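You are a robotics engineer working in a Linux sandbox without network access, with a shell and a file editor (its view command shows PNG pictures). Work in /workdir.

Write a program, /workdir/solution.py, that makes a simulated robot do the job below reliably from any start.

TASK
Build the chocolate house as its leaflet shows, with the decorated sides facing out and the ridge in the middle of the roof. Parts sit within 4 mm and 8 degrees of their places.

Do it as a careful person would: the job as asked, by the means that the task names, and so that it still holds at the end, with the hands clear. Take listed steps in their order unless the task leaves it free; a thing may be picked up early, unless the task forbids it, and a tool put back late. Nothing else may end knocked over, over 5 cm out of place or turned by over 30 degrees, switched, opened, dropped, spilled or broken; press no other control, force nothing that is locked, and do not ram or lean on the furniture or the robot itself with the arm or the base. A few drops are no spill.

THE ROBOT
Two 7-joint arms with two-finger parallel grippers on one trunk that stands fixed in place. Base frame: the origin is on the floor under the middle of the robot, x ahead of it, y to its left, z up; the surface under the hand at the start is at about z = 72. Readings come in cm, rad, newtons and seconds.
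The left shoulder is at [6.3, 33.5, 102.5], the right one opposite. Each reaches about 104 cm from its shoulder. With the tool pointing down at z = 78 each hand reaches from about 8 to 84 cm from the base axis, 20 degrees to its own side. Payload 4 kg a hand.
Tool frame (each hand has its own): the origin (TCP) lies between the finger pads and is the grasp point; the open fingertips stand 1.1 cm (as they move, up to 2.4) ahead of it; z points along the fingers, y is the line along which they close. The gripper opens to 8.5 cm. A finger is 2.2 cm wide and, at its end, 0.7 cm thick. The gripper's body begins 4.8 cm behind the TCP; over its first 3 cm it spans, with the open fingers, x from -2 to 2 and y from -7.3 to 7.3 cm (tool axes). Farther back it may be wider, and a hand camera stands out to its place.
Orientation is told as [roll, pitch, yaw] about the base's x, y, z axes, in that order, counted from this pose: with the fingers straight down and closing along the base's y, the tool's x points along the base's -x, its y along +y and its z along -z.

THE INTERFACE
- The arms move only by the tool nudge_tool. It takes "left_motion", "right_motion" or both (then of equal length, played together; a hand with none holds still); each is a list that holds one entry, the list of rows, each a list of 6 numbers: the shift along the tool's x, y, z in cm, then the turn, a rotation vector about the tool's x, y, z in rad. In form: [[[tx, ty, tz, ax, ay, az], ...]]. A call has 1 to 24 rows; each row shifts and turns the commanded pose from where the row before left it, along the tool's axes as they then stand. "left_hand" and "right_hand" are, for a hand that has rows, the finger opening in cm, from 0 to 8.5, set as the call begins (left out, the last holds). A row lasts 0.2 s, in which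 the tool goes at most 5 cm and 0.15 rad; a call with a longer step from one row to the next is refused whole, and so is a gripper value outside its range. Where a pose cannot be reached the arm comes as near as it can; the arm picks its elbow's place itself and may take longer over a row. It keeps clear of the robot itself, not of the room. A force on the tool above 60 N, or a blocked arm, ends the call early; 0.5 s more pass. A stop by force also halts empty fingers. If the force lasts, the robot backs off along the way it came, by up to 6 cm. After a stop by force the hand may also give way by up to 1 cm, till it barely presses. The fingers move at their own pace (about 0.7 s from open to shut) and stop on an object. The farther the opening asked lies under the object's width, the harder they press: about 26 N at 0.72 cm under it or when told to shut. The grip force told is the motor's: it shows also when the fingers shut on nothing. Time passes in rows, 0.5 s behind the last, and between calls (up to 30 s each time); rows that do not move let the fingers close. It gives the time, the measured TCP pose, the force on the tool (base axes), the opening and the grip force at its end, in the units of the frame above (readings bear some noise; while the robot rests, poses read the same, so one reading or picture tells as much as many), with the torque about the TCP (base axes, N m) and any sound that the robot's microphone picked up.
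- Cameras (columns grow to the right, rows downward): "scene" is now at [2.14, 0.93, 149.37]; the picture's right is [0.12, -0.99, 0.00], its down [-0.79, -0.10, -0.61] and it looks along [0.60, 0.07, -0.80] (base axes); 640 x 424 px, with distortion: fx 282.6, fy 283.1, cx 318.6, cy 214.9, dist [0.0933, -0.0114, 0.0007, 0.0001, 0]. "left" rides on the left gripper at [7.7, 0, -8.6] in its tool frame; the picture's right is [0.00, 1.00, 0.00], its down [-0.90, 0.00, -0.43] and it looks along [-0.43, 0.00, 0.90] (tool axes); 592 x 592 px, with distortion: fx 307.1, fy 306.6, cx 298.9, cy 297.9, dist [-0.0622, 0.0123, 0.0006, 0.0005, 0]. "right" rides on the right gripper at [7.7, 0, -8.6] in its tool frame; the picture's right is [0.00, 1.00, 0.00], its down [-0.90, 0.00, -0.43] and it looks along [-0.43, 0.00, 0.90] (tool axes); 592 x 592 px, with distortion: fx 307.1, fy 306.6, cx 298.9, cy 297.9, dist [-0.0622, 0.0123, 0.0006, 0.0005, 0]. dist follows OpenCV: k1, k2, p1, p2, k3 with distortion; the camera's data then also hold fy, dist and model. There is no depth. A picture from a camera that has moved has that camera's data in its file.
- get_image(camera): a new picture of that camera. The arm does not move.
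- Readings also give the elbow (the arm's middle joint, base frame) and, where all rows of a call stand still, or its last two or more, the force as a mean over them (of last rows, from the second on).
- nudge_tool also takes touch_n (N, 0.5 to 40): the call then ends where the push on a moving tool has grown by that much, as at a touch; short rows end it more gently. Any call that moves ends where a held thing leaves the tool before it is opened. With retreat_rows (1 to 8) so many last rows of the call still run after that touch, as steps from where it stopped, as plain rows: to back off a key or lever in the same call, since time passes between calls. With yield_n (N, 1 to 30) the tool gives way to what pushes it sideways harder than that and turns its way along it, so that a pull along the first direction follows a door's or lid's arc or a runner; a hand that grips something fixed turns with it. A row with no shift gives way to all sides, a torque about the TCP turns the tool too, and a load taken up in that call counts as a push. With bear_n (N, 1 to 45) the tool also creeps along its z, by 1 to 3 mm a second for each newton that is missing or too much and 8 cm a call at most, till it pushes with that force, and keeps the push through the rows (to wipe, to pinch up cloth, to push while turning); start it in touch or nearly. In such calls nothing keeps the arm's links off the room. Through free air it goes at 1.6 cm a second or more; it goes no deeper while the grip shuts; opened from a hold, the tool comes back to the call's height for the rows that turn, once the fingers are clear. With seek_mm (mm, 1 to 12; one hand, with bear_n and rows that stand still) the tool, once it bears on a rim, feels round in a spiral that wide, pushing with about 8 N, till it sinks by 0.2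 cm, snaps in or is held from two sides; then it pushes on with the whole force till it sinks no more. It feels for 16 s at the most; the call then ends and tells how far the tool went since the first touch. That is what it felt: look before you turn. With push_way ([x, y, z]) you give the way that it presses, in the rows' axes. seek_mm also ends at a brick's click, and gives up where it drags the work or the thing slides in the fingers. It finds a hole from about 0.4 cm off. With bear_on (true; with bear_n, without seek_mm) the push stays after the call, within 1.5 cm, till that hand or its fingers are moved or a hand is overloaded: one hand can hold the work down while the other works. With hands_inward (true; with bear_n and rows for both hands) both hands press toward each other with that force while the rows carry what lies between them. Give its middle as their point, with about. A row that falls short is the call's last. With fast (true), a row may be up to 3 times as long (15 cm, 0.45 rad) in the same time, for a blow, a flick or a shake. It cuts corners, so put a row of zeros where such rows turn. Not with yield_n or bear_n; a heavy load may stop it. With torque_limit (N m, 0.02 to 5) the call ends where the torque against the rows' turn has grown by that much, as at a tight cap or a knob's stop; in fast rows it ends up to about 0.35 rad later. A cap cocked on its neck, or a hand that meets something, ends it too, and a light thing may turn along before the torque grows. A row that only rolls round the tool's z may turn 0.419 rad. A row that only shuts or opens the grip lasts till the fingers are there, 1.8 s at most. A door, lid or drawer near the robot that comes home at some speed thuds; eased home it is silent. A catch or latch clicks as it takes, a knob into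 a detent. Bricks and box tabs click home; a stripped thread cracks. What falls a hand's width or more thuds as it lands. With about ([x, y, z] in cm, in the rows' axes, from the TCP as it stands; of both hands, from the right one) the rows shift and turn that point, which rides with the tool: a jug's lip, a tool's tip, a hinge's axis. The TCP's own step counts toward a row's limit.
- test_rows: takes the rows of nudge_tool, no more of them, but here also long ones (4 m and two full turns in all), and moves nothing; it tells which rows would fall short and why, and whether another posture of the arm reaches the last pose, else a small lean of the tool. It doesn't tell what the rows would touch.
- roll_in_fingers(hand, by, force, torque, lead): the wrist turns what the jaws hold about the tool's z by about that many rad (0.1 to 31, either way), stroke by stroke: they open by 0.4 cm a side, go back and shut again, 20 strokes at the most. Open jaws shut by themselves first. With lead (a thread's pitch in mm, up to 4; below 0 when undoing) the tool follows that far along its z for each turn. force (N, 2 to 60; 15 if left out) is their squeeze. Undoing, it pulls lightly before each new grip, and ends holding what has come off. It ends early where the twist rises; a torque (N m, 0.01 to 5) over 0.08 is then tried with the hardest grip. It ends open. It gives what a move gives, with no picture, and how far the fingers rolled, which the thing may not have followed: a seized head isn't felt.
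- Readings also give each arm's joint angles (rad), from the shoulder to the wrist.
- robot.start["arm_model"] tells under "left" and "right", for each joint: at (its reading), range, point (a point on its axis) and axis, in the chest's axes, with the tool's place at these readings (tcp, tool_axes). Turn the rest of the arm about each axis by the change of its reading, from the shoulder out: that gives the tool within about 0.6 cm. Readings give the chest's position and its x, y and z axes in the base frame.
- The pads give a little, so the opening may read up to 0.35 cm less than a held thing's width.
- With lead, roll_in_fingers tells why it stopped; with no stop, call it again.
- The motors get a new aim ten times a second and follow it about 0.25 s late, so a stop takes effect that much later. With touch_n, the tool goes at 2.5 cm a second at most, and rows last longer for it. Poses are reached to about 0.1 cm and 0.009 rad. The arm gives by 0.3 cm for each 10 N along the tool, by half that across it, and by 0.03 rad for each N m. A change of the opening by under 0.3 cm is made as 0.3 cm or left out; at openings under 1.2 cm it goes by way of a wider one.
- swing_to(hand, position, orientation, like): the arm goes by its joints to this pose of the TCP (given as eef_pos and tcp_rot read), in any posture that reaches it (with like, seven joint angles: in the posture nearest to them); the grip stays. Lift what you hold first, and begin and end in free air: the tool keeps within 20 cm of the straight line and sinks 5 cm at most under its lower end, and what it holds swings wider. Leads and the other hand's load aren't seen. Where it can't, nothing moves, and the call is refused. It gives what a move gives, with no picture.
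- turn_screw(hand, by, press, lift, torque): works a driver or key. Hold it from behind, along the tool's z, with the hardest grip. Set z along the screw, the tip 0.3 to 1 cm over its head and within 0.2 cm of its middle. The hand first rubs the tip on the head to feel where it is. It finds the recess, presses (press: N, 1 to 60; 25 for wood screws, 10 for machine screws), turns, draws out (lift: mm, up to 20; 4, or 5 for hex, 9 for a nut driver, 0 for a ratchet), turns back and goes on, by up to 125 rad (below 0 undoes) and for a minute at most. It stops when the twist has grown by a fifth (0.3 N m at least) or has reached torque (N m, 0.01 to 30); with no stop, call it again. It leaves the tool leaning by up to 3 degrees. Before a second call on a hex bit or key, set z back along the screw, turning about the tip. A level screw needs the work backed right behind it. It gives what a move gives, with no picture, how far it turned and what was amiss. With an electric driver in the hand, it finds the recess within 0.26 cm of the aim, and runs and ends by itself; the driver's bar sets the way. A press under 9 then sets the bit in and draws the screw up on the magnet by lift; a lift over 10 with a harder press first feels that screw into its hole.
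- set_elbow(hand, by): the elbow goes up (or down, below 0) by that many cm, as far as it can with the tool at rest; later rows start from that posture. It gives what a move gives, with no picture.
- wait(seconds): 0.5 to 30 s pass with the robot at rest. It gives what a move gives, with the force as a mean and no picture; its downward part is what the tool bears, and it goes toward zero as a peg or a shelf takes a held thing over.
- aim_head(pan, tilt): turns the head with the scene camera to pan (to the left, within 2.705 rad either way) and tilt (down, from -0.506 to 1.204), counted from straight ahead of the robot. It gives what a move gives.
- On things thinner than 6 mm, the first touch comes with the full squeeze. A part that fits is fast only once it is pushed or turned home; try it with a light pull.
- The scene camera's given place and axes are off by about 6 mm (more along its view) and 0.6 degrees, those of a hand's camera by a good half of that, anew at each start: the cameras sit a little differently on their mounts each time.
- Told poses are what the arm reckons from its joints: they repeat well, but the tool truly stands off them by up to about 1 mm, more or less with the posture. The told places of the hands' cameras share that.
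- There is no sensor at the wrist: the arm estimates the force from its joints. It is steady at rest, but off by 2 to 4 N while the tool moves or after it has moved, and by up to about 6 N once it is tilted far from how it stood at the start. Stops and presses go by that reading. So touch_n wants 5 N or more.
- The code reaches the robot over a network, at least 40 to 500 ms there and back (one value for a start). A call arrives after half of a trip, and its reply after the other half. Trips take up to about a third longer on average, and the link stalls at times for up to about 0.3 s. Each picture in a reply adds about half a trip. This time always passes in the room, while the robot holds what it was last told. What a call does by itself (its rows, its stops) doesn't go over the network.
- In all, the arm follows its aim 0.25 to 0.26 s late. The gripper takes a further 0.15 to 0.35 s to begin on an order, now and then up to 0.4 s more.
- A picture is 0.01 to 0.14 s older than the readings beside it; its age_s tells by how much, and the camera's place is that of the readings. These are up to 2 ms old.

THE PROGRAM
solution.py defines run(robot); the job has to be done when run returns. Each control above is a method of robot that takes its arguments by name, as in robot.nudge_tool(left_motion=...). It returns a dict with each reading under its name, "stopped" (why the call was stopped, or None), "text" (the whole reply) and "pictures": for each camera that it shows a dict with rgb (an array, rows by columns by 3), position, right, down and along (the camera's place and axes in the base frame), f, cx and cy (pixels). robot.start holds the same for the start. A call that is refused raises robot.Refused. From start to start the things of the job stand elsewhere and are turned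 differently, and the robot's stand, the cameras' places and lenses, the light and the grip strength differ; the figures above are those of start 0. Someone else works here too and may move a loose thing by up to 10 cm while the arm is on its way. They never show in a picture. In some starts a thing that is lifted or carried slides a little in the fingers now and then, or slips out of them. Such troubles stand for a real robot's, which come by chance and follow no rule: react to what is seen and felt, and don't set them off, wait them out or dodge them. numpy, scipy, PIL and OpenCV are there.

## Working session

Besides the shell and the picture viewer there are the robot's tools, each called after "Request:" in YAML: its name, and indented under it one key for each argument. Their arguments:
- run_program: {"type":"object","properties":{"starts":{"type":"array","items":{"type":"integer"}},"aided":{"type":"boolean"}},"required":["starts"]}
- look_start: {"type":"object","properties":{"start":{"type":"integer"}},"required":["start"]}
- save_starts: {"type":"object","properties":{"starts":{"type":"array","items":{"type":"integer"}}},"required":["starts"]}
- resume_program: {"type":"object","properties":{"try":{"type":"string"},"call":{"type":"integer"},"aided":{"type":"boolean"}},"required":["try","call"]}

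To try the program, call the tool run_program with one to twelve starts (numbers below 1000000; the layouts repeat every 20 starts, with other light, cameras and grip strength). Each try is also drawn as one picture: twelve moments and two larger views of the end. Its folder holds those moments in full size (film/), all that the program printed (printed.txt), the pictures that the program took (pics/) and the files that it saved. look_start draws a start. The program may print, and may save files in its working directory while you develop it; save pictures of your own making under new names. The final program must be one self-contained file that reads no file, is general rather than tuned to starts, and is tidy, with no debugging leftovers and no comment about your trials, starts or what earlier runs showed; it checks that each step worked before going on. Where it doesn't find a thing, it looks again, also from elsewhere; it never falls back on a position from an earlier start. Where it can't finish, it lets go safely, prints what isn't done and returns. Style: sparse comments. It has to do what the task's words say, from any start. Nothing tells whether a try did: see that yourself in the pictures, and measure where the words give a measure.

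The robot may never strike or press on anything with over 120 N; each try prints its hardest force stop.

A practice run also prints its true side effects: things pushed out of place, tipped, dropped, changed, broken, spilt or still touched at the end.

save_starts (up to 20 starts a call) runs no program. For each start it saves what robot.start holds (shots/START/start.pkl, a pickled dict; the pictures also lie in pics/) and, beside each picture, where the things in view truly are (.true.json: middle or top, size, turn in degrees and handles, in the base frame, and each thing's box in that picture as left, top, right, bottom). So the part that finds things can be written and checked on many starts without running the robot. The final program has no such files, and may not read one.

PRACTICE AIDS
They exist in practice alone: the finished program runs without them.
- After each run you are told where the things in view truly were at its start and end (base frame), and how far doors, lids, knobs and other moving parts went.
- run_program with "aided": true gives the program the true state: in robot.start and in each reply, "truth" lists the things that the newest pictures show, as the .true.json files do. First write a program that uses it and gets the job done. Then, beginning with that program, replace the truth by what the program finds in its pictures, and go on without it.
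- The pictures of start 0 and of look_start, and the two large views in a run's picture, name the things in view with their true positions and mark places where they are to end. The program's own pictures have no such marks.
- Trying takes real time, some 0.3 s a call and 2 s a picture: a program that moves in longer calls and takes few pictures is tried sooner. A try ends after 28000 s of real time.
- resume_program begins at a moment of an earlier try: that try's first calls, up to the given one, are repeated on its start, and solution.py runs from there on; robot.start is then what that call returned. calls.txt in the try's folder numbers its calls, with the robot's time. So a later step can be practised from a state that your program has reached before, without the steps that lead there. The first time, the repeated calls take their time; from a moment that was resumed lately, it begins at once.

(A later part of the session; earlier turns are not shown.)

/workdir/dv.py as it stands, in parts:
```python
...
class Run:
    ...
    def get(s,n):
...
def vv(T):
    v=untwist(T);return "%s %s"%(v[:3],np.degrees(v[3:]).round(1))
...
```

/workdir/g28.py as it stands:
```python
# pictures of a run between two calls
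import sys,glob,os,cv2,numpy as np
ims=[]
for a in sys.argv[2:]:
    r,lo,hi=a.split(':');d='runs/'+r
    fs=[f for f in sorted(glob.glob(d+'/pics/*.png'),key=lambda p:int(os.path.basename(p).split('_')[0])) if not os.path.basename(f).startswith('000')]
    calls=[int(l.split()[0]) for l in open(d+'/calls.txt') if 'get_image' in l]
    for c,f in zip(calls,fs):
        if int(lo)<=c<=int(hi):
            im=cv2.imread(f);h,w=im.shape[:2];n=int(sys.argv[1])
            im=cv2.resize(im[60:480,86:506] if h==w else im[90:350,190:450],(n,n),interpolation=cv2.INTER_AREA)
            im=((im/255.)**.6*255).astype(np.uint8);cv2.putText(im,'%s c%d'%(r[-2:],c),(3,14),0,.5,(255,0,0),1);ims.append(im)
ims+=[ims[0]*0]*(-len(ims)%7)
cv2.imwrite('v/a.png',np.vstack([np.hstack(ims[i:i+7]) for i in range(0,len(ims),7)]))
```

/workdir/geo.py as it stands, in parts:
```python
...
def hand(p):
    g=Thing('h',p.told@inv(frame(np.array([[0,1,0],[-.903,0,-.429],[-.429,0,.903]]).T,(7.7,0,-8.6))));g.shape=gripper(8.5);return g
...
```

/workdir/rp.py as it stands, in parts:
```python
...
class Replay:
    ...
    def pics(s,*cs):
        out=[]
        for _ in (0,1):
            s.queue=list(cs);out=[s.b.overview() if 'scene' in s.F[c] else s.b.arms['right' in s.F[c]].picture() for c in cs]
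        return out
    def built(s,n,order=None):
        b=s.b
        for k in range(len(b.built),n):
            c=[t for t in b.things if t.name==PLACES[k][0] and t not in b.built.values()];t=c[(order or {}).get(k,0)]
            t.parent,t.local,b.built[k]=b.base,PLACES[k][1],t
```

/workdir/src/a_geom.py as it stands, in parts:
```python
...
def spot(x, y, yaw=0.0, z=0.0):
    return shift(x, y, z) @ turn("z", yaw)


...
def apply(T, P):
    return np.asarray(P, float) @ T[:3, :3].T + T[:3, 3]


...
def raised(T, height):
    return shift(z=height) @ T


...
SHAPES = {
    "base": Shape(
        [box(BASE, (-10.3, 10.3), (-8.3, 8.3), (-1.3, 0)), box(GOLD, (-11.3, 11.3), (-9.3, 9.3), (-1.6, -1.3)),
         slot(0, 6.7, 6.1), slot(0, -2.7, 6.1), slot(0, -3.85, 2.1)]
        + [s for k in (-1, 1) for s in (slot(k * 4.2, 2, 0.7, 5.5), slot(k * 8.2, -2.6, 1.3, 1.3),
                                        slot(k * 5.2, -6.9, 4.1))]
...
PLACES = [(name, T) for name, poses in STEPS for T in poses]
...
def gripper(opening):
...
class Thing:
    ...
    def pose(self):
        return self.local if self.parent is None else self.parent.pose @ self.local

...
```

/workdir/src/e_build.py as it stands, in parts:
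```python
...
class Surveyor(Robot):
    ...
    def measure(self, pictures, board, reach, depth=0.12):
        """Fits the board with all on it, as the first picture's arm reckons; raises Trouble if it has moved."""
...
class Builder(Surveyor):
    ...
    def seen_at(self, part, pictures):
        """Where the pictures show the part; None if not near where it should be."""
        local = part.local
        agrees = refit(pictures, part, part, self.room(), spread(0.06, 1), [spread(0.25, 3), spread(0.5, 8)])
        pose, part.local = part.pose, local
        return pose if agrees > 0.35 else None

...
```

Request:
run_program:
  starts: [800,821,842,863,884,905,926,947,968,989]

```text
start 800: the program ran to its end; ended at 819 s after 374 calls; force stops 0; side effects: none; picture: runs/033_start800/film.png
truly, at the start (base frame, cm): chocolate house base middle [65.6, 6.2, 72.8], turned -98.0 degrees; chocolate gable middle [73.9, -19.5, 78.0], turned -97.0 degrees; chocolate gable middle [66.9, -18.6, 78.0], turned -97.0 degrees; chocolate wall middle [59.9, -17.8, 75.6], turned -97.0 degrees; chocolate wall middle [53.0, -17.0, 75.6], turned -97.0 degrees; chocolate door middle [61.0, 29.1, 75.3], turned -67.0 degrees; chocolate tree middle [54.6, 26.0, 76.4], turned -67.0 degrees; chocolate tree middle [48.2, 31.6, 76.4], turned -67.0 degrees; chocolate fence middle [57.9, 36.5, 74.7], turned -67.0 degrees; chocolate fence middle [53.1, 34.4, 74.7], turned -67.0 degrees; chocolate roof slab middle [70.8, 38.5, 76.2], turned -67.0 degrees; chocolate roof slab middle [64.8, 36.0, 76.2], turned -67.0 degrees; chocolate ridge middle [47.8, 6.3, 74.2], turned 14.0 degrees; wall holder middle [63.4, -18.2, 72.8], turned -97.0 degrees; roof holder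 middle [60.4, 34.1, 72.8], turned -67.0 degrees
truly, at the end (base frame, cm): chocolate house base middle [65.6, 6.2, 72.8], turned -98.0 degrees; chocolate gable middle [62.9, 6.6, 78.0], turned -98.0 degrees; chocolate gable middle [72.3, 5.3, 78.0], turned 82.0 degrees; chocolate wall middle [67.0, 1.8, 75.6], turned -7.0 degrees; chocolate door middle [61.8, 6.7, 75.3], turned -98.0 degrees; chocolate tree middle [62.0, -1.6, 76.4], turned -8.0 degrees; chocolate tree middle [64.1, 14.7, 76.4], turned -7.0 degrees; chocolate fence middle [59.5, 12.3, 74.7], turned -97.0 degrees; chocolate fence middle [58.1, 1.9, 74.7], turned -98.0 degrees; chocolate roof slab middle [67.9, 8.5, 80.7], turned 172.0 degrees; chocolate roof slab middle [67.2, 3.4, 80.7], turned -8.0 degrees; chocolate ridge middle [67.6, 5.9, 84.8], turned -98.0 degrees; wide stock bag middle [57.0, 66.0, 76.0], turned 86.0 degrees; roof holder middle [60.4, 34.1, 72.8], turned -67.0 degrees

start 821: the program ran to its end; ended at 885 s after 406 calls; force stops 0; side effects: none; picture: runs/033_start821/film.png
truly, at the start (base frame, cm): chocolate house base middle [49.7, 3.2, 72.8], turned -96.0 degrees; chocolate gable middle [59.3, -20.2, 78.0], turned -90.0 degrees; chocolate gable middle [52.3, -20.2, 78.0], turned -90.0 degrees; chocolate wall middle [45.3, -20.2, 75.6], turned -90.0 degrees; chocolate wall middle [38.3, -20.1, 75.6], turned -90.0 degrees; chocolate door middle [42.1, 24.8, 75.3], turned -105.0 degrees; chocolate tree middle [35.1, 26.2, 76.4], turned -105.0 degrees; chocolate tree middle [33.5, 34.5, 76.4], turned -105.0 degrees; chocolate fence middle [44.1, 32.5, 74.7], turned -105.0 degrees; chocolate fence middle [39.1, 33.8, 74.7], turned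 -105.0 degrees; chocolate roof slab middle [55.6, 26.2, 76.2], turned -105.0 degrees; chocolate roof slab middle [49.3, 27.9, 76.2], turned -105.0 degrees; chocolate ridge middle [32.5, 4.2, 74.2], turned 4.0 degrees; wall holder middle [48.8, -20.2, 72.8], turned -90.0 degrees; roof holder middle [44.7, 29.1, 72.8], turned -105.0 degrees; wide stock bag middle [42.0, 61.0, 76.0], turned 86.0 degrees
truly, at the end (base frame, cm): chocolate house base middle [49.7, 3.3, 72.8], turned -96.0 degrees; chocolate gable middle [47.0, 3.5, 78.0], turned -96.0 degrees; chocolate gable middle [56.4, 2.6, 78.0], turned 84.0 degrees; chocolate wall middle [51.3, -1.1, 75.6], turned -6.0 degrees; chocolate door middle [45.9, 3.7, 75.3], turned -96.0 degrees; chocolate tree middle [46.4, -4.6, 76.4], turned 175.0 degrees; chocolate tree middle [47.9, 11.7, 76.4], turned -5.0 degrees; chocolate fence middle [42.3, -1.2, 74.7], turned 85.0 degrees; chocolate fence middle [43.4, 9.1, 74.7], turned 84.0 degrees; chocolate roof slab middle [51.9, 5.6, 80.7], turned 174.0 degrees; chocolate roof slab middle [51.5, 0.5, 80.7], turned -6.0 degrees; chocolate ridge middle [51.7, 3.1, 84.8], turned -96.0 degrees; wide stock bag middle [42.0, 61.0, 76.0], turned 86.0 degrees; roof holder middle [44.7, 29.0, 72.8], turned -104.0 degrees; green tea sachet middle [40.6, 76.9, 72.3], turned 111.0 degrees; wall holder middle [48.9, -20.2, 72.8], turned -90.0 degrees

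start 842: the program ran to its end; ended at 932 s after 382 calls; force stops 0; side effects: none; picture: runs/033_start842/film.png
truly, at the start (base frame, cm): chocolate house base middle [49.0, 3.7, 72.8], turned 108.0 degrees; chocolate gable middle [58.7, -22.2, 78.0], turned -92.0 degrees; chocolate gable middle [51.7, -22.0, 78.0], turned -92.0 degrees; chocolate wall middle [44.7, -21.8, 75.6], turned -92.0 degrees; chocolate wall middle [37.7, -21.6, 75.6], turned -92.0 degrees; chocolate door middle [43.6, 24.1, 75.3], turned -92.0 degrees; chocolate tree middle [36.5, 24.0, 76.4], turned -92.0 degrees; chocolate tree middle [33.0, 31.8, 76.4], turned -92.0 degrees; chocolate fence middle [43.9, 32.1, 74.7], turned -92.0 degrees; chocolate fence middle [38.7, 32.3, 74.7], turned -92.0 degrees; chocolate roof slab middle [56.4, 28.6, 76.2], turned -92.0 degrees; chocolate roof slab middle [49.9, 28.8, 76.2], turned -92.0 degrees; chocolate ridge middle [30.8, -14.6, 74.2], turned 176.0 degrees; wall holder middle [48.2, -21.9, 72.8], turned -92.0 degrees; roof holder middle [45.2, 28.9, 72.8], turned -92.0 degrees; chocolate house leaflet middle [74.3, 30.3, 85.3], turned -92.0 degrees
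truly, at the end (base frame, cm): chocolate house base middle [49.1, 3.7, 72.8], turned 108.0 degrees; chocolate gable middle [51.6, 4.5, 78.0], turned 108.0 degrees; chocolate gable middle [42.7, 1.5, 78.0], turned -71.0 degrees; chocolate wall middle [48.5, -0.9, 75.6], turned 18.0 degrees; chocolate door middle [52.7, 4.9, 75.3], turned 109.0 degrees; chocolate tree middle [54.1, -3.3, 76.4], turned -161.0 degrees; chocolate tree middle [48.9, 12.3, 76.4], turned 18.0 degrees; chocolate fence middle [54.0, 10.8, 74.7], turned 109.0 degrees; chocolate fence middle [57.3, 0.9, 74.7], turned -71.0 degrees; chocolate roof slab middle [46.4, 5.5, 80.7], turned -162.0 degrees; chocolate roof slab middle [48.0, 0.6, 80.7], turned 18.0 degrees; chocolate ridge middle [46.9, 2.9, 84.8], turned 108.0 degrees; wide stock bag middle [42.0, 61.0, 76.0], turned 86.0 degrees; roof holder middle [45.1, 28.9, 72.8], turned -92.0 degrees; wall holder middle [48.2, -21.9, 72.8], turned -92.0 degrees; green tea sachet middle [40.5, 76.9, 72.3], turned 111.0 degrees

start 863: the program ran to its end; ended at 815 s after 384 calls; force stops 0; side effects: none; picture: runs/033_start863/film.png
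truly, at the start (base frame, cm): chocolate house base middle [48.9, -4.9, 72.8], turned -90.0 degrees; chocolate gable middle [62.0, -36.4, 78.0], turned -102.0 degrees; chocolate gable middle [55.1, -35.0, 78.0], turned -102.0 degrees; chocolate wall middle [48.3, -33.5, 75.6], turned -102.0 degrees; chocolate wall middle [41.4, -32.1, 75.6], turned -102.0 degrees; chocolate door middle [41.8, 12.9, 75.3], turned -99.0 degrees; chocolate tree middle [34.7, 13.6, 76.4], turned -99.0 degrees; chocolate tree middle [32.2, 21.7, 76.4], turned -99.0 degrees; chocolate fence middle [43.0, 20.8, 74.7], turned -99.0 degrees; chocolate fence middle [37.8, 21.6, 74.7], turned -99.0 degrees; chocolate roof slab middle [55.0, 15.8, 76.2], turned -99.0 degrees; chocolate roof slab middle [48.6, 16.7, 76.2], turned -99.0 degrees; chocolate ridge middle [32.8, -7.6, 74.2], turned -151.0 degrees; wall holder middle [51.7, -34.3, 72.8], turned -102.0 degrees; roof holder middle [43.9, 17.4, 72.8], turned -99.0 degrees; chocolate house leaflet middle [72.3, 19.1, 85.3], turned -87.0 degrees
truly, at the end (base frame, cm): chocolate house base middle [48.9, -4.9, 72.8], turned -90.0 degrees; chocolate gable middle [46.1, -5.0, 78.0], turned -90.0 degrees; chocolate wall middle [50.9, -9.2, 75.6], turned 0.0 degrees; chocolate wall middle [50.8, -0.7, 75.6], turned -180.0 degrees; chocolate door middle [45.0, -5.0, 75.3], turned -90.0 degrees; chocolate tree middle [46.3, -13.2, 76.4], turned -180.0 degrees; chocolate tree middle [46.2, 3.2, 76.4], turned 0.0 degrees; chocolate fence middle [42.0, -10.2, 74.7], turned 90.0 degrees; chocolate fence middle [41.9, 0.2, 74.7], turned 90.0 degrees; chocolate roof slab middle [50.9, -2.4, 80.7], turned -180.0 degrees; chocolate roof slab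 middle [50.9, -7.5, 80.7], turned 0.0 degrees; chocolate ridge middle [50.8, -4.9, 84.8], turned 90.0 degrees; wide stock bag middle [42.0, 51.0, 76.0], turned 86.0 degrees; green tea sachet middle [40.6, 66.9, 72.3], turned 111.0 degrees; wall holder middle [51.8, -34.3, 72.8], turned -102.0 degrees; tub lid middle [37.1, 75.5, 77.4], turned 127.0 degrees

start 884: the program ran to its end; ended at 801 s after 384 calls; force stops 0; side effects: none; picture: runs/033_start884/film.png
truly, at the start (base frame, cm): chocolate house base middle [61.6, 3.1, 72.8], turned 4.0 degrees; chocolate gable middle [77.3, -16.7, 78.0], turned -90.0 degrees; chocolate gable middle [70.3, -16.7, 78.0], turned -90.0 degrees; chocolate wall middle [63.3, -16.6, 75.6], turned -90.0 degrees; chocolate wall middle [56.3, -16.6, 75.6], turned -90.0 degrees; chocolate door middle [51.8, 19.7, 75.3], turned -92.0 degrees; chocolate tree middle [44.7, 19.5, 76.4], turned -92.0 degrees; chocolate tree middle [41.3, 27.3, 76.4], turned -92.0 degrees; chocolate fence middle [52.1, 27.7, 74.7], turned -92.0 degrees; chocolate fence middle [46.9, 27.9, 74.7], turned -92.0 degrees; chocolate roof slab middle [64.6, 24.2, 76.2], turned -92.0 degrees; chocolate roof slab middle [58.1, 24.4, 76.2], turned -92.0 degrees; chocolate ridge middle [42.5, 8.5, 74.2], turned -36.0 degrees; roof holder middle [53.4, 24.5, 72.8], turned -92.0 degrees; wall holder middle [66.8, -16.7, 72.8], turned -90.0 degrees; chocolate house leaflet middle [86.4, 25.7, 85.3], turned -85.0 degrees
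truly, at the end (base frame, cm): chocolate house base middle [61.6, 3.1, 72.8], turned 4.0 degrees; chocolate gable middle [61.2, 9.8, 78.0], turned -176.0 degrees; chocolate gable middle [61.8, 0.4, 78.0], turned 4.0 degrees; chocolate wall middle [65.7, 5.4, 75.6], turned 94.0 degrees; chocolate wall middle [57.3, 4.8, 75.6], turned -86.0 degrees; chocolate tree middle [69.9, 1.0, 76.4], turned 4.0 degrees; chocolate tree middle [53.6, 0.0, 76.4], turned 94.0 degrees; chocolate fence middle [67.2, -3.4, 74.7], turned 3.0 degrees; chocolate fence middle [56.8, -4.1, 74.7], turned -177.0 degrees; chocolate roof slab middle [58.9, 5.0, 80.7], turned -86.0 degrees; chocolate roof slab middle [64.0, 5.2, 80.7], turned 94.0 degrees; chocolate ridge middle [61.5, 5.1, 84.8], turned 4.0 degrees; wide stock bag middle [52.0, 61.0, 76.0], turned 86.0 degrees; roof holder middle [53.4, 24.5, 72.8], turned -92.0 degrees

start 905: the program ran to its end; ended at 870 s after 376 calls; force stops 0; side effects: none; picture: runs/033_start905/film.png
truly, at the start (base frame, cm): chocolate house base middle [58.9, 0.8, 72.8], turned -87.0 degrees; chocolate gable middle [66.2, -20.6, 78.0], turned -83.0 degrees; chocolate gable middle [59.2, -21.4, 78.0], turned -83.0 degrees; chocolate wall middle [52.3, -22.3, 75.6], turned -83.0 degrees; chocolate wall middle [45.3, -23.1, 75.6], turned -83.0 degrees; chocolate door middle [56.3, 23.1, 75.3], turned -70.0 degrees; chocolate tree middle [49.8, 20.3, 76.4], turned -70.0 degrees; chocolate tree middle [43.7, 26.3, 76.4], turned -70.0 degrees; chocolate fence middle [53.6, 30.6, 74.7], turned -70.0 degrees; chocolate fence middle [48.7, 28.9, 74.7], turned -70.0 degrees; chocolate roof slab middle [66.6, 32.0,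 76.2], turned -70.0 degrees; chocolate roof slab middle [60.5, 29.7, 76.2], turned -70.0 degrees; chocolate ridge middle [43.7, 5.5, 74.2], turned 15.0 degrees; roof holder middle [56.0, 28.1, 72.8], turned -70.0 degrees; wall holder middle [55.8, -21.9, 72.8], turned -83.0 degrees; chocolate house leaflet middle [83.8, 25.9, 85.3], turned -88.0 degrees
truly, at the end (base frame, cm): chocolate house base middle [58.9, 0.8, 72.8], turned -87.0 degrees; chocolate gable middle [65.6, 1.2, 78.0], turned 93.0 degrees; chocolate gable middle [56.2, 0.7, 78.0], turned -87.0 degrees; chocolate wall middle [60.6, 5.1, 75.6], turned -176.0 degrees; chocolate door middle [55.0, 0.6, 75.3], turned -87.0 degrees; chocolate tree middle [56.8, -7.5, 76.4], turned -176.0 degrees; chocolate tree middle [55.8, 8.9, 76.4], turned 4.0 degrees; chocolate fence middle [51.7, 5.6, 74.7], turned -87.0 degrees; chocolate fence middle [52.3, -4.8, 74.7], turned 94.0 degrees; chocolate roof slab middle [61.1, -1.6, 80.7], turned 3.0 degrees; chocolate roof slab middle [60.7, 3.5, 80.7], turned -177.0 degrees; chocolate ridge middle [60.8, 0.9, 84.8], turned -87.0 degrees; wide stock bag middle [52.0, 61.0, 76.0], turned 86.0 degrees; roof holder middle [56.0, 28.1, 72.8], turned -70.0 degrees

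start 926: the program ran to its end; ended at 773 s after 381 calls; force stops 0; side effects: none; picture: runs/033_start926/film.png
truly, at the start (base frame, cm): chocolate house base middle [57.4, 2.6, 72.8], turned -100.0 degrees; chocolate gable middle [65.9, -22.3, 78.0], turned -90.0 degrees; chocolate gable middle [58.9, -22.3, 78.0], turned -90.0 degrees; chocolate wall middle [51.9, -22.2, 75.6], turned -90.0 degrees; chocolate wall middle [44.9, -22.2, 75.6], turned -90.0 degrees; chocolate door middle [48.0, 21.3, 75.3], turned -89.0 degrees; chocolate tree middle [40.9, 20.8, 76.4], turned -89.0 degrees; chocolate tree middle [37.1, 28.4, 76.4], turned -89.0 degrees; chocolate fence middle [47.8, 29.3, 74.7], turned -89.0 degrees; chocolate fence middle [42.6, 29.2, 74.7], turned -89.0 degrees; chocolate roof slab middle [60.6, 26.4, 76.2], turned -89.0 degrees; chocolate roof slab middle [54.1, 26.2, 76.2], turned -89.0 degrees; chocolate ridge middle [39.8, -1.2, 74.2], turned 176.0 degrees; wall holder middle [55.4, -22.3, 72.8], turned -90.0 degrees; roof holder middle [49.3, 26.1, 72.8], turned -89.0 degrees; chocolate house leaflet middle [81.1, 26.8, 85.3], turned -93.0 degrees
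truly, at the end (base frame, cm): chocolate house base middle [57.4, 2.5, 72.8], turned -100.0 degrees; chocolate gable middle [63.9, 1.4, 78.0], turned 80.0 degrees; chocolate gable middle [54.7, 3.0, 78.0], turned -100.0 degrees; chocolate wall middle [58.6, -1.9, 75.6], turned -10.0 degrees; chocolate door middle [53.6, 3.2, 75.3], turned -100.0 degrees; chocolate tree middle [53.4, -5.1, 76.4], turned -100.0 degrees; chocolate tree middle [56.2, 11.0, 76.4], turned -10.0 degrees; chocolate fence middle [49.6, -1.4, 74.7], turned 80.0 degrees; chocolate fence middle [51.5, 8.8, 74.7], turned 79.0 degrees; chocolate roof slab middle [58.8, -0.3, 80.7], turned -10.0 degrees; chocolate roof slab middle [59.7, 4.7, 80.7], turned 170.0 degrees; chocolate ridge middle [59.2, 2.2, 84.8], turned 80.0 degrees; wide stock bag middle [47.0, 61.0, 76.0], turned 86.0 degrees; roof holder middle [49.3, 26.1, 72.8], turned -89.0 degrees; green tea sachet middle [45.6, 76.9, 72.3], turned 111.0 degrees; wall holder middle [55.4, -22.3, 72.8], turned -90.0 degrees

start 947: the program ran to its end; ended at 879 s after 393 calls; force stops 0; side effects: none; picture: runs/033_start947/film.png
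truly, at the start (base frame, cm): chocolate house base middle [50.7, -5.8, 72.8], turned -93.0 degrees; chocolate gable middle [60.2, -37.5, 78.0], turned -109.0 degrees; chocolate gable middle [53.5, -35.3, 78.0], turned -109.0 degrees; chocolate wall middle [46.9, -33.1, 75.6], turned -109.0 degrees; chocolate wall middle [40.2, -30.9, 75.6], turned -109.0 degrees; chocolate door middle [46.1, 13.1, 75.3], turned -84.0 degrees; chocolate tree middle [39.1, 12.0, 76.4], turned -84.0 degrees; chocolate tree middle [34.7, 19.3, 76.4], turned -84.0 degrees; chocolate fence middle [45.3, 21.1, 74.7], turned -84.0 degrees; chocolate fence middle [40.2, 20.6, 74.7], turned -84.0 degrees; chocolate roof slab middle [58.2, 19.2, 76.2], turned -84.0 degrees; chocolate roof slab middle [51.8, 18.5, 76.2], turned -84.0 degrees; chocolate ridge middle [33.4, -14.0, 74.2], turned -16.0 degrees; roof holder middle [47.0, 18.1, 72.8], turned -84.0 degrees; wall holder middle [50.2, -34.2, 72.8], turned -109.0 degrees; chocolate house leaflet middle [78.5, 16.8, 85.3], turned -96.0 degrees
truly, at the end (base frame, cm): chocolate house base middle [50.6, -5.7, 72.8], turned -93.0 degrees; chocolate gable middle [47.9, -5.6, 78.0], turned -94.0 degrees; chocolate wall middle [52.3, -10.0, 75.6], turned -3.0 degrees; chocolate door middle [46.7, -5.5, 75.3], turned -94.0 degrees; chocolate tree middle [47.5, -13.8, 76.4], turned -93.0 degrees; chocolate tree middle [48.4, 2.6, 76.4], turned -3.0 degrees; chocolate fence middle [44.0, -0.1, 74.7], turned 87.0 degrees; chocolate fence middle [43.4, -10.5, 74.7], turned -93.0 degrees; chocolate roof slab middle [52.5, -8.4, 80.7], turned -3.0 degrees; chocolate roof slab middle [52.8, -3.3, 80.7], turned 177.0 degrees; chocolate ridge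 middle [52.6, -5.9, 84.8], turned -93.0 degrees; wide stock bag middle [42.0, 51.0, 76.0], turned 86.0 degrees; wall holder middle [50.3, -34.2, 72.8], turned -109.0 degrees; green tea sachet middle [40.6, 66.9, 72.3], turned 111.0 degrees; tub lid middle [37.1, 75.5, 77.4], turned 127.0 degrees; food tub middle [37.1, 75.5, 74.6], turned 127.0 degrees

start 968: the program ran to its end; ended at 936 s after 381 calls; force stops 0; side effects: none; picture: runs/033_start968/film.png
truly, at the start (base frame, cm): chocolate house base middle [58.3, -4.3, 72.8], turned -90.0 degrees; chocolate gable middle [68.3, -30.6, 78.0], turned -99.0 degrees; chocolate gable middle [61.4, -29.5, 78.0], turned -99.0 degrees; chocolate wall middle [54.5, -28.5, 75.6], turned -99.0 degrees; chocolate wall middle [47.6, -27.5, 75.6], turned -99.0 degrees; chocolate door middle [52.7, 20.4, 75.3], turned -84.0 degrees; chocolate tree middle [45.7, 19.3, 76.4], turned -84.0 degrees; chocolate tree middle [41.2, 26.6, 76.4], turned -84.0 degrees; chocolate fence middle [51.9, 28.4, 74.7], turned -84.0 degrees; chocolate fence middle [46.7, 27.9, 74.7], turned -84.0 degrees; chocolate roof slab middle [64.8, 26.5, 76.2], turned -84.0 degrees; chocolate roof slab middle [58.3, 25.9, 76.2], turned -84.0 degrees; chocolate ridge middle [40.9, 8.3, 74.2], turned -168.0 degrees; wall holder middle [57.9, -29.0, 72.8], turned -99.0 degrees; roof holder middle [53.6, 25.4, 72.8], turned -84.0 degrees; chocolate house leaflet middle [84.9, 25.4, 85.3], turned -93.0 degrees
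truly, at the end (base frame, cm): chocolate house base middle [58.3, -4.3, 72.8], turned -90.0 degrees; chocolate gable middle [55.5, -4.3, 78.0], turned -90.0 degrees; chocolate door middle [54.4, -4.4, 75.3], turned -89.0 degrees; chocolate tree middle [55.7, -12.6, 76.4], turned 91.0 degrees; chocolate tree middle [55.6, 3.9, 76.4], turned 1.0 degrees; chocolate fence middle [51.3, 0.8, 74.7], turned 91.0 degrees; chocolate fence middle [51.4, -9.6, 74.7], turned 90.0 degrees; chocolate roof slab middle [60.3, -6.9, 80.7], turned 0.0 degrees; chocolate roof slab middle [60.3, -1.7, 80.7], turned -180.0 degrees; chocolate ridge middle [60.5, -4.3, 84.8], turned 90.0 degrees; wide stock bag middle [52.0, 56.0, 76.0], turned 86.0 degrees; green tea sachet middle [50.5, 71.9, 72.3], turned 111.0 degrees; roof holder middle [53.6, 25.3, 72.8], turned -84.0 degrees; wall holder middle [57.9, -29.0, 72.8], turned -99.0 degrees; tub lid middle [47.0, 80.5, 77.4], turned 127.0 degrees

start 989: the program ran to its end; ended at 720 s after 366 calls; force stops 0; side effects: none; picture: runs/033_start989/film.png
truly, at the start (base frame, cm): chocolate house base middle [46.1, 6.9, 72.8], turned 86.0 degrees; chocolate gable middle [52.3, -14.2, 78.0], turned -62.0 degrees; chocolate gable middle [46.1, -17.5, 78.0], turned -62.0 degrees; chocolate wall middle [39.9, -20.8, 75.6], turned -62.0 degrees; chocolate wall middle [33.7, -24.1, 75.6], turned -62.0 degrees; chocolate door middle [40.6, 27.6, 75.3], turned -85.0 degrees; chocolate tree middle [33.6, 26.6, 76.4], turned -85.0 degrees; chocolate tree middle [29.2, 33.9, 76.4], turned -85.0 degrees; chocolate fence middle [39.9, 35.6, 74.7], turned -85.0 degrees; chocolate fence middle [34.7, 35.1, 74.7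], turned -85.0 degrees; chocolate roof slab middle [52.8, 33.6, 76.2], turned -85.0 degrees; chocolate roof slab middle [46.3, 33.0, 76.2], turned -85.0 degrees; chocolate ridge middle [27.8, 6.4, 74.2], turned -31.0 degrees; wall holder middle [43.0, -19.1, 72.8], turned -62.0 degrees; wide stock bag middle [37.0, 66.0, 76.0], turned 86.0 degrees; chocolate house leaflet middle [71.7, 30.0, 85.3], turned -83.0 degrees
truly, at the end (base frame, cm): chocolate house base middle [46.1, 6.9, 72.8], turned 86.0 degrees; chocolate gable middle [39.4, 7.4, 78.0], turned -94.0 degrees; chocolate gable middle [48.8, 6.8, 78.0], turned 86.0 degrees; chocolate wall middle [43.8, 2.9, 75.6], turned -4.0 degrees; chocolate door middle [49.9, 6.7, 75.3], turned 86.0 degrees; chocolate tree middle [48.1, -1.4, 76.4], turned 176.0 degrees; chocolate tree middle [49.2, 14.9, 76.4], turned -4.0 degrees; chocolate fence middle [52.6, 1.3, 74.7], turned -93.0 degrees; chocolate fence middle [53.3, 11.6, 74.7], turned -94.0 degrees; chocolate roof slab middle [43.9, 4.5, 80.7], turned -4.0 degrees; chocolate roof slab middle [44.2, 9.6, 80.7], turned 176.0 degrees; chocolate ridge middle [44.1, 7.1, 84.8], turned 86.0 degrees; wide stock bag middle [37.0, 66.0, 76.0], turned 86.0 degrees; roof holder middle [41.4, 32.5, 72.8], turned -85.0 degrees; wall holder middle [43.1, -19.1, 72.8], turned -62.0 degrees
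```

```bash
cd /workdir; cat > m2.py <<'E'
from dv import *
import sys
N=dict(g='gable',w='wall',d='door',t='tree',f='fence',s='roof slab',r='ridge');ZZ=dict(g=78,w=75.6,d=75.3,t=76.4,f=74.7,s=80.7,r=84.8)
for line in sys.stdin:
    s,t=line.split(':')
    L=[(x.split()[0],np.array(x.split()[1:],float)) for x in t.split(';')]
    B=spot(*L[0][1][:2],L[0][1][2],73.6);out=[]
    for k,v in L[1:]:
        n=N[k];P=(*v[:2],v[3] if len(v)>3 else ZZ[k]);dist,T=min(((norm(apply(B@T,SHAPES[n].centre)-P),B@T) for m,T in PLACES if m==n),key=first)
        per={'tree':90,'fence':180,'ridge':180}.get(n,360)
        a=(np.degrees(np.arctan2(T[1,0],T[0,0]))-v[2]+per/2)%per-per/2;out.append((dist,abs(a),n))
    print(s,len(out),'parts; worst %.2f cm (%s), %.0f deg'%(max(out)[0],max(out)[2],max(o[1] for o in out)))
E
python3 m2.py <<'E'
800:b 65.6 6.2 -98;g 62.9 6.6 -98;g 72.3 5.3 82;w 67 1.8 -7;d 61.8 6.7 -98;t 62 -1.6 -8;t 64.1 14.7 -7;f 59.5 12.3 -97;f 58.1 1.9 -98;s 67.9 8.5 172;s 67.2 3.4 -8;r 67.6 5.9 -98
821:b 49.7 3.3 -96;g 47 3.5 -96;g 56.4 2.6 84;w 51.3 -1.1 -6;d 45.9 3.7 -96;t 46.4 -4.6 175;t 47.9 11.7 -5;f 42.3 -1.2 85;f 43.4 9.1 84;s 51.9 5.6 174;s 51.5 .5 -6;r 51.7 3.1 -96
842:b 49.1 3.7 108;g 51.6 4.5 108;g 42.7 1.5 -71;w 48.5 -.9 18;d 52.7 4.9 109;t 54.1 -3.3 -161;t 48.9 12.3 18;f 54 10.8 109;f 57.3 .9 -71;s 46.4 5.5 -162;s 48 .6 18;r 46.9 2.9 108
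863:b 48.9 -4.9 -90;g 46.1 -5 -90;w 50.9 -9.2 0;w 50.8 -.7 -180;d 45 -5 -90;t 46.3 -13.2 -180;t 46.2 3.2 0;f 42 -10.2 90;f 41.9 .2 90;s 50.9 -2.4 -180;s 50.9 -7.5 0;r 50.8 -4.9 90
884:b 61.6 3.1 4;g 61.2 9.8 -176;g 61.8 .4 4;w 65.7 5.4 94;w 57.3 4.8 -86;t 69.9 1 4;t 53.6 0 94;f 67.2 -3.4 3;f 56.8 -4.1 -177;s 58.9 5 -86;s 64 5.2 94;r 61.5 5.1 4
905:b 58.9 .8 -87;g 65.6 1.2 93;g 56.2 .7 -87;w 60.6 5.1 -176;d 55 .6 -87;t 56.8 -7.5 -176;t 55.8 8.9 4;f 51.7 5.6 -87;f 52.3 -4.8 94;s 61.1 -1.6 3;s 60.7 3.5 -177;r 60.8 .9 -87
926:b 57.4 2.5 -100;g 63.9 1.4 80;g 54.7 3 -100;w 58.6 -1.9 -10;d 53.6 3.2 -100;t 53.4 -5.1 -100;t 56.2 11 -10;f 49.6 -1.4 80;f 51.5 8.8 79;s 58.8 -.3 -10;s 59.7 4.7 170;r 59.2 2.2 80
947:b 50.6 -5.7 -93;g 47.9 -5.6 -94;w 52.3 -10 -3;d 46.7 -5.5 -94;t 47.5 -13.8 -93;t 48.4 2.6 -3;f 44 -.1 87;f 43.4 -10.5 -93;s 52.5 -8.4 -3;s 52.8 -3.3 177;r 52.6 -5.9 -93
968:b 58.3 -4.3 -90;g 55.5 -4.3 -90;d 54.4 -4.4 -89;t 55.7 -12.6 91;t 55.6 3.9 1;f 51.3 .8 91;f 51.4 -9.6 90;s 60.3 -6.9 0;s 60.3 -1.7 -180;r 60.5 -4.3 90
989:b 46.1 6.9 86;g 39.4 7.4 -94;g 48.8 6.8 86;w 43.8 2.9 -4;d 49.9 6.7 86;t 48.1 -1.4 176;t 49.2 14.9 -4;f 52.6 1.3 -93;f 53.3 11.6 -94;s 43.9 4.5 -4;s 44.2 9.6 176;r 44.1 7.1 86
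E
cat > sl.sh <<'E'
for d in runs/$1*; do echo "$(basename $d) slips: $(awk '$4=="wait"{w=$1} $4=="aim_head"&&w&&$1-w<9{printf "%s ",w; w=0}' $d/calls.txt) heads: $(awk '$4=="aim_head"{printf "%s ",$1}' $d/calls.txt) $(cat $d/printed.txt)"; done
E
bash sl.sh 033; cat g26.py; python3 g26.py 033 0 10
```

```text
800 11 parts; worst 0.13 cm (tree), 1 deg
821 11 parts; worst 0.15 cm (tree), 1 deg
842 11 parts; worst 0.35 cm (ridge), 1 deg
863 11 parts; worst 0.15 cm (tree), 0 deg
884 11 parts; worst 0.11 cm (tree), 1 deg
905 11 parts; worst 0.11 cm (ridge), 1 deg
926 11 parts; worst 0.18 cm (ridge), 1 deg
947 10 parts; worst 0.11 cm (ridge), 1 deg
968 9 parts; worst 0.21 cm (ridge), 1 deg
989 11 parts; worst 0.09 cm (door), 1 deg
033_start800 slips:  heads: 7 9 11 13 15 33  
033_start821 slips: 97  heads: 6 8 10 12 14 32 104  
033_start842 slips:  heads: 7 9 11 13 15 34  
033_start863 slips:  heads: 7 9 11 13 15 35  
033_start884 slips:  heads: 7 9 11 13 15 34  
033_start905 slips:  heads: 7 9 11 13 15 34  
033_start926 slips:  heads: 7 9 11 13 15 34  
033_start947 slips:  heads: 7 9 11 13 15 34  
033_start968 slips:  heads: 7 9 11 13 15 33  
033_start989 slips:  heads: 6 8 10 12 14 32  
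# last two hand pictures of each run, cropped round the base
import sys,glob,os,json,cv2,numpy as np
ims=[]
for d in sorted(glob.glob('runs/'+sys.argv[1]+'*'))[int(sys.argv[2]):int(sys.argv[3])]:
    fs=sorted(glob.glob(d+'/pics/*.png'),key=lambda p:int(os.path.basename(p).split('_')[0]))
    for f in fs[-2:]:
        im=cv2.imread(f);h,w=im.shape[:2]
        c=im[60:400,126:466] if h==w else im[:340,150:490]
        c=((c/255.)**.6*255).astype(np.uint8).copy();cv2.putText(c,d[-3:]+' '+os.path.basename(f),(3,14),0,.45,(255,0,0),1);ims.append(c)
ims+=[ims[0]*0]*(-len(ims)%4)
cv2.imwrite('v/a.png',np.vstack([np.hstack(ims[i:i+4]) for i in range(0,len(ims),4)]))
```

View /workdir/v/a.png

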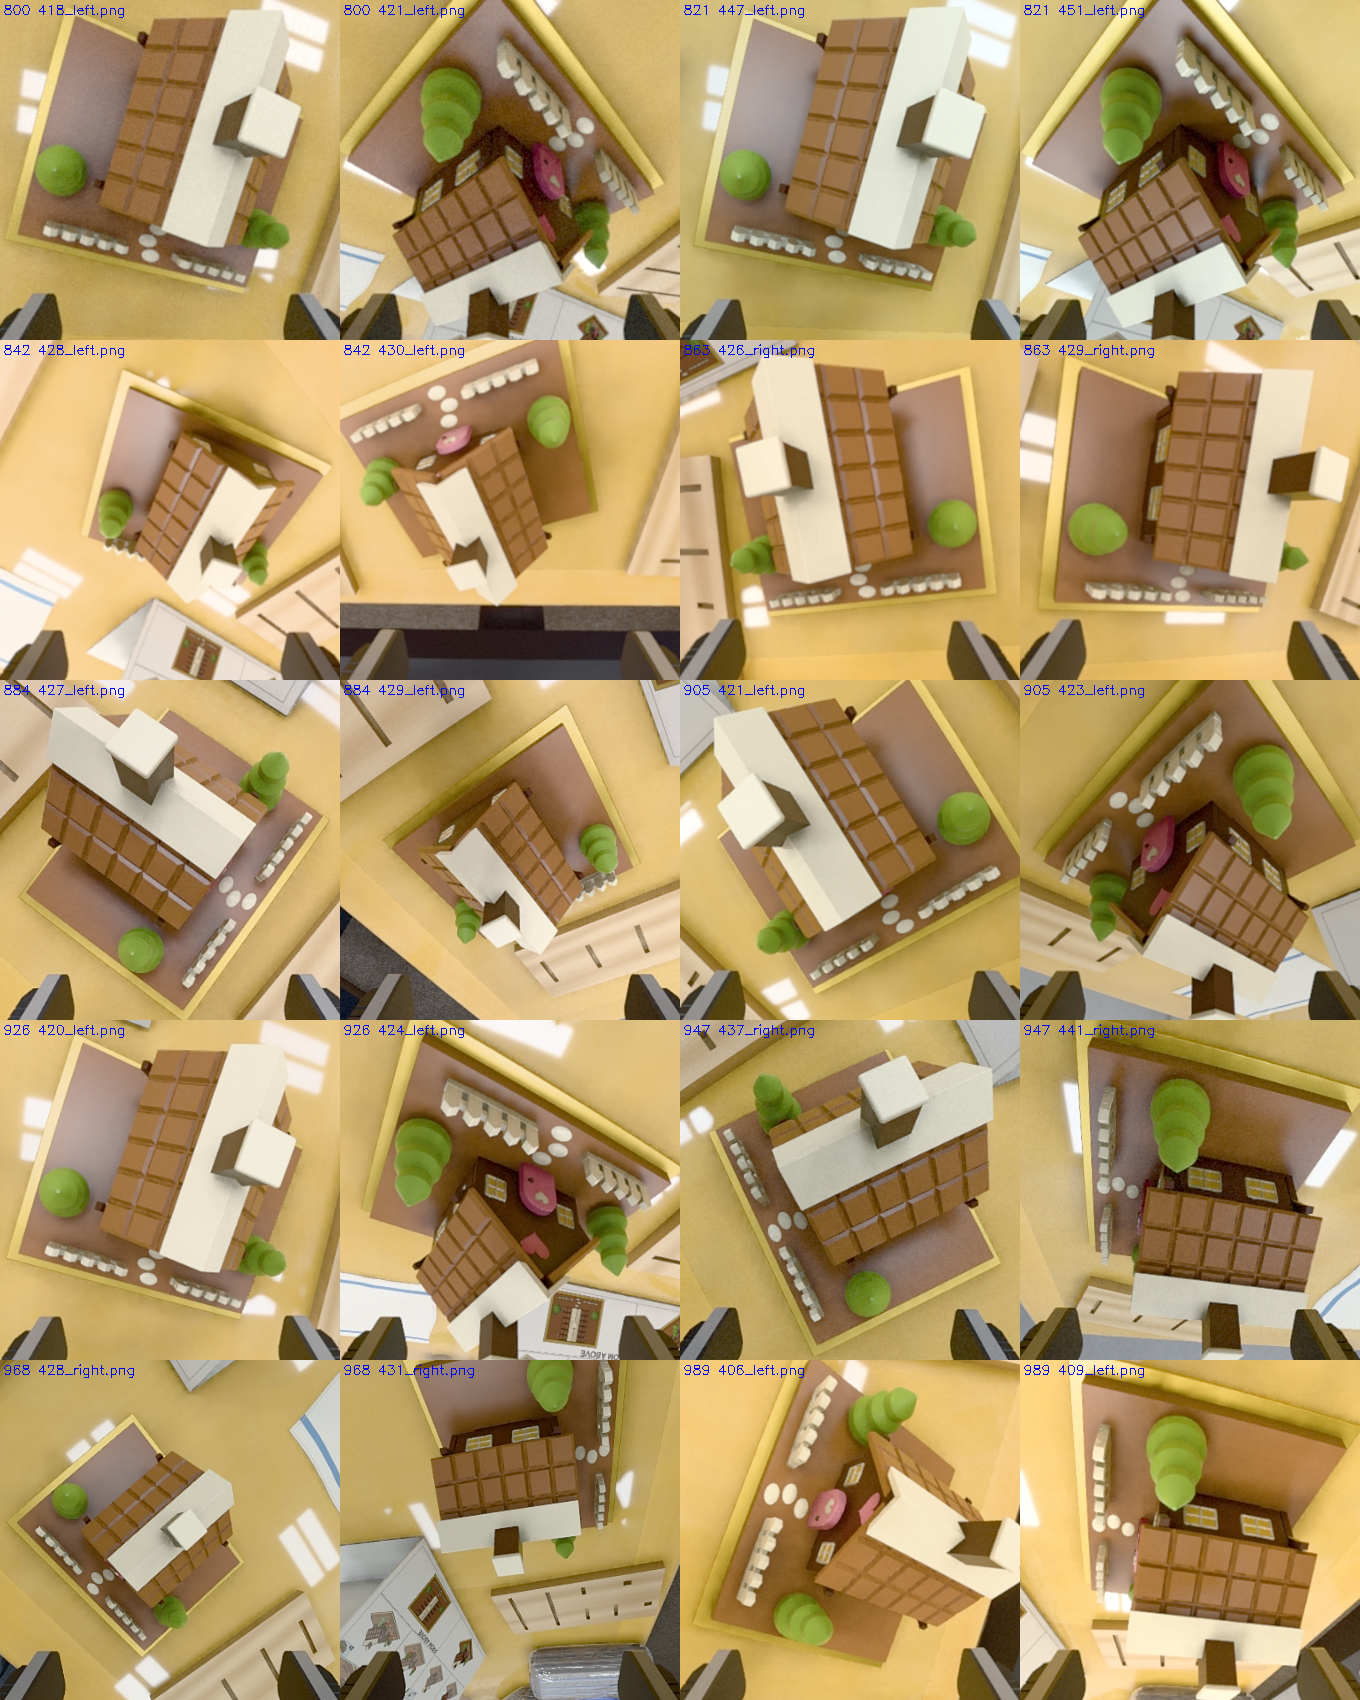

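```bash
cd /workdir; cat rp.py; awk '$1>=235 && $1<=300 {printf "%s:%s:%s ",$1,$2,substr($4,1,3)}' runs/033_start842/calls.txt; python3 g28.py 270 033_start842:244:280
```

```text
# rebuild a Builder from the pictures of a clean run
from dv import *
class Replay:
    def __init__(s,name):
        d='runs/'+name;s.lay=int(name.split('start')[1])%20
        fs=[f for f in sorted(glob.glob(d+'/pics/*.png'),key=lambda p:int(os.path.basename(p).split('_')[0])) if not os.path.basename(f).startswith('000')]
        s.F=dict(zip([int(l.split()[0]) for l in open(d+'/calls.txt') if 'get_image' in l],fs))
        s.start=pickle.load(open(f'shots/{s.lay}/start.pkl','rb'));s.b=b=Builder(s);s.queue=list(s.F)
        b.clear_view=lambda:0;b.travel=b.park=lambda *a:0
        for t in b.things:
            if t.lost:b.find(t)
        for a in b.arms:b.calibrate(a)
        for a in b.arms:s.put_arm(a,a.parked)
        b.calibrate_head()
    def put_arm(s,a,T):
        a.hand.local=T;a.joints=a.solve(T)[0][0]
        for link,M in zip(a.links,a.forward(a.joints[None])[1][0,[2,4]]): link.local=M
    def aim_head(s,**k):
        for a in s.b.arms:s.put_arm(a,a.parked)
    def get_image(s,camera):
        f=s.F[s.queue.pop(0)];assert camera in f,(camera,f)
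        j=json.load(open(f[:-4]+'.json'));j['rgb']=cv2.imread(f)[:,:,::-1]
        for a in s.b.arms:
            if a.side==camera:s.put_arm(a,Picture(j).told@inv(a.camera))
        return dict(pictures={camera:j})
    def pics(s,*cs):
        out=[]
        for _ in (0,1):
            s.queue=list(cs);out=[s.b.overview() if 'scene' in s.F[c] else s.b.arms['right' in s.F[c]].picture() for c in cs]
        return out
    def built(s,n,order=None):
        b=s.b
        for k in range(len(b.built),n):
            c=[t for t in b.things if t.name==PLACES[k][0] and t not in b.built.values()];t=c[(order or {}).get(k,0)]
            t.parent,t.local,b.built[k]=b.base,PLACES[k][1],t
235:545.9:nud 236:548.6:nud 237:549.1:get 238:551.8:nud 239:553.9:nud 240:555.4:nud 241:555.8:get 242:559.1:nud 243:562.0:nud 244:562.4:get 245:563.0:get 246:568.9:nud 247:569.3:get 248:569.9:get 249:573.6:nud 250:575.2:nud 251:575.6:get 252:576.2:get 253:580.8:nud 254:582.9:nud 255:583.3:get 256:583.9:get 257:590.2:nud 258:595.8:nud 259:600.7:nud 260:603.8:nud 261:607.7:nud 262:608.1:get 263:610.3:nud 264:614.5:nud 265:614.9:get 266:617.8:nud 267:619.3:nud 268:619.7:get 269:623.0:nud 270:627.0:nud 271:630.5:nud 272:630.9:get 273:631.5:get 274:636.8:nud 275:637.3:get 276:638.0:get 277:641.9:nud 278:644.2:nud 279:644.6:get 280:645.2:get 281:650.2:nud 282:652.3:nud 283:652.7:get 284:653.3:get 285:658.2:nud 286:661.1:nud 287:666.7:nud 288:667.2:get 289:669.2:nud 290:673.3:nud 291:673.7:get 292:676.5:nud 293:678.0:nud 294:678.4:get 295:681.0:nud 296:684.5:nud 297:686.2:nud 298:691.9:nud 299:696.4:nud 300:701.0:nud 
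```

View /workdir/v/a.png

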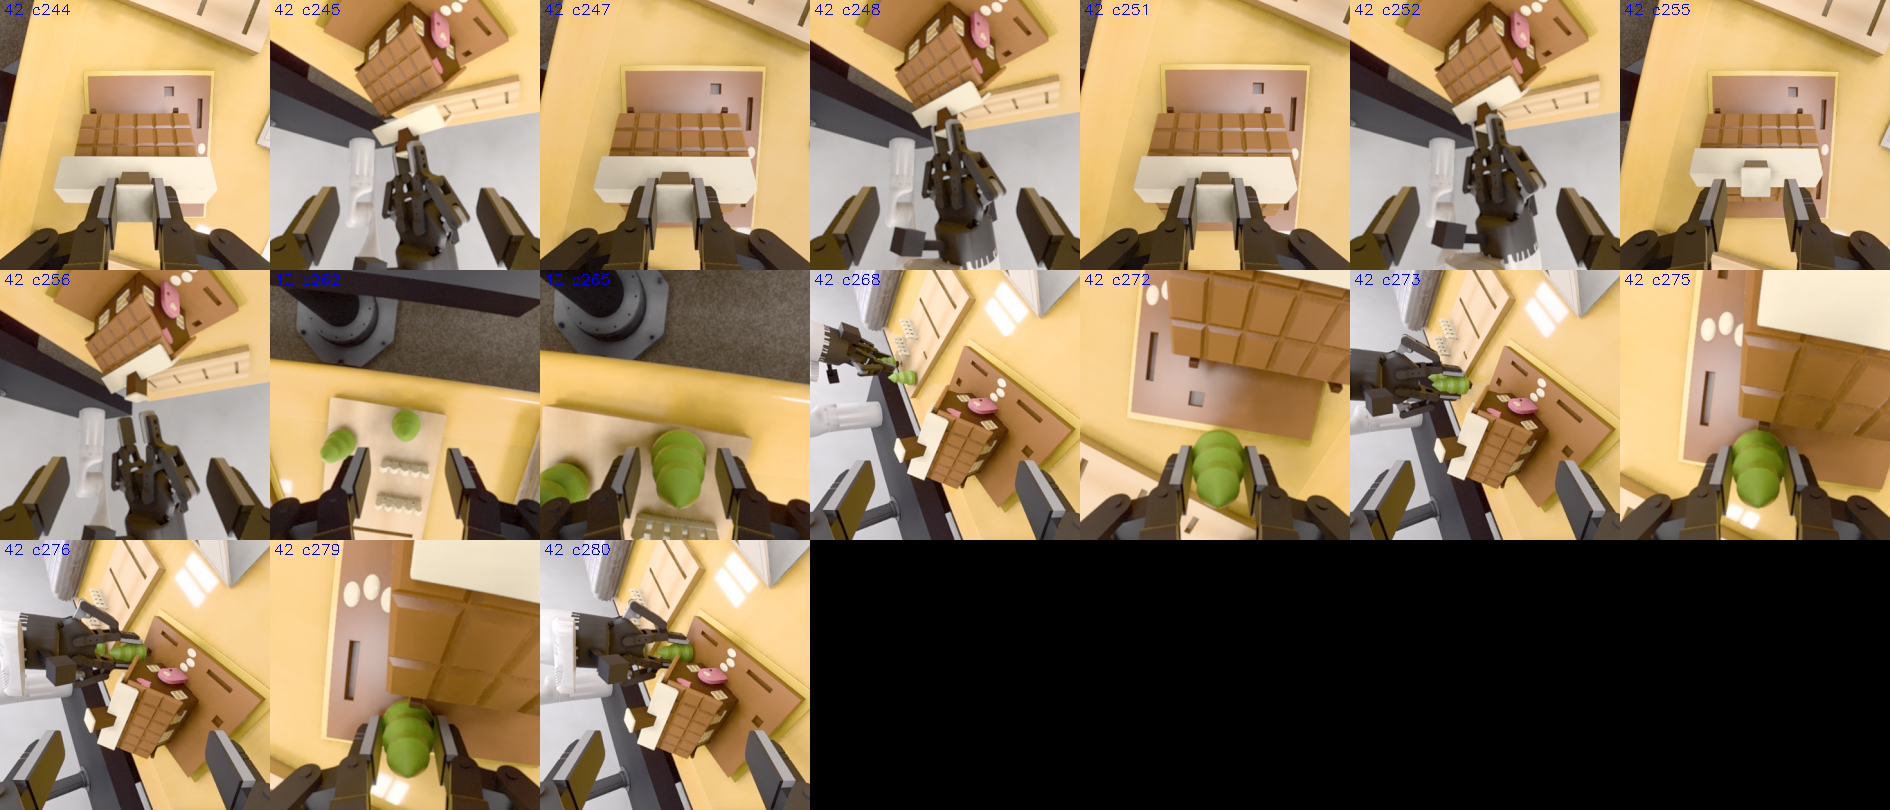

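```bash
cd /workdir; cat > g40.py <<'E'
from rp import *
r=Replay('033_start842');b=r.b;r.built(7);ridge=b.things[-1]
print([vv(a.mount.local) for a in b.arms])
last=list(r.F)[-2:]
for cs,up,w in (((247,248),.9,2.2),((251,252),.08,2.2),((255,256),0,3.6),((268,),0,8.5),((273,),0,8.5),(last,0,8.5)):
    for a in b.arms: a.hand.shape=gripper(8.5)
    b.arms['right' in r.F[cs[0]]].hand.shape=gripper(w)
    ridge.parent,ridge.local=b.base,raised(PLACES[7][1],up)
    if cs==last: b.built[7]=ridge;r.built(12)
    P=r.pics(*cs);ridge.lost=up>0;b.measure(P,b.base,.25);ridge.lost=False
    s=''
    for t in (ridge,b.built[5],b.built[6]):
        T=b.seen_at(t,P);s+=' | '+(str(apply(inv(b.base.pose)@T,t.shape.centre)) if T is not None else 'none')
    print(cs,r.F[cs[0]][-9:],'base',b.base.pose[:3,3],np.degrees(b.base.pose[:2,2]),'tool',apply(inv(b.base.pose),b.arms['right' in r.F[cs[0]]].pose[:3,3]),s)
E
OMP_NUM_THREADS=1 python3 g40.py
```

```text
['[ 0.07 -0.04  0.13] [-0.3 -0.1 -0.1]', '[ 0.27 -0.12  0.51] [ 0.2 -0.2 -0.2]']
(247, 248) right.png base [48.99  3.58 73.61] [ 0.13 -0.2 ] tool [-0.36  2.28 14.96]  | [-0.01  1.93 12.01] | [2.51 1.92 7.01] | [-2.49  1.98  7.07]
(251, 252) right.png base [49.01  3.59 73.64] [ 0.2  -0.16] tool [-0.4   2.34 14.22]  | [-0.04  2.01 11.26] | [2.5  1.94 7.  ] | [-2.46  1.96  7.04]
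(255, 256) right.png base [48.96  3.59 73.62] [-0.46 -0.35] tool [-0.39  2.09 17.78]  | [ 0.01  2.05 11.15] | [2.5  1.85 7.03] | [-2.52  1.95  7.12]
(268,) right.png base [49.01  3.61 73.68] [ 0.22 -0.34] tool [-10.89  -7.89  16.69]  | [ 0.05  2.33 11.11] | [2.54 2.01 7.12] | [-2.42  2.09  6.86]
(273,) right.png base [49.01  3.61 73.68] [ 0.22 -0.33] tool [-10.89  -7.88  16.7 ]  | [ 0.05  2.33 11.1 ] | [2.54 2.01 7.12] | [-2.5   1.94  7.01]
[378, 380] _left.png base [48.93  3.71 73.51] [ 0.22 -0.17] tool [-4.68 -1.33 23.73]  | [-0.07  2.31 11.41] | [2.56 1.94 7.17] | [-2.54  2.05  7.07]
```

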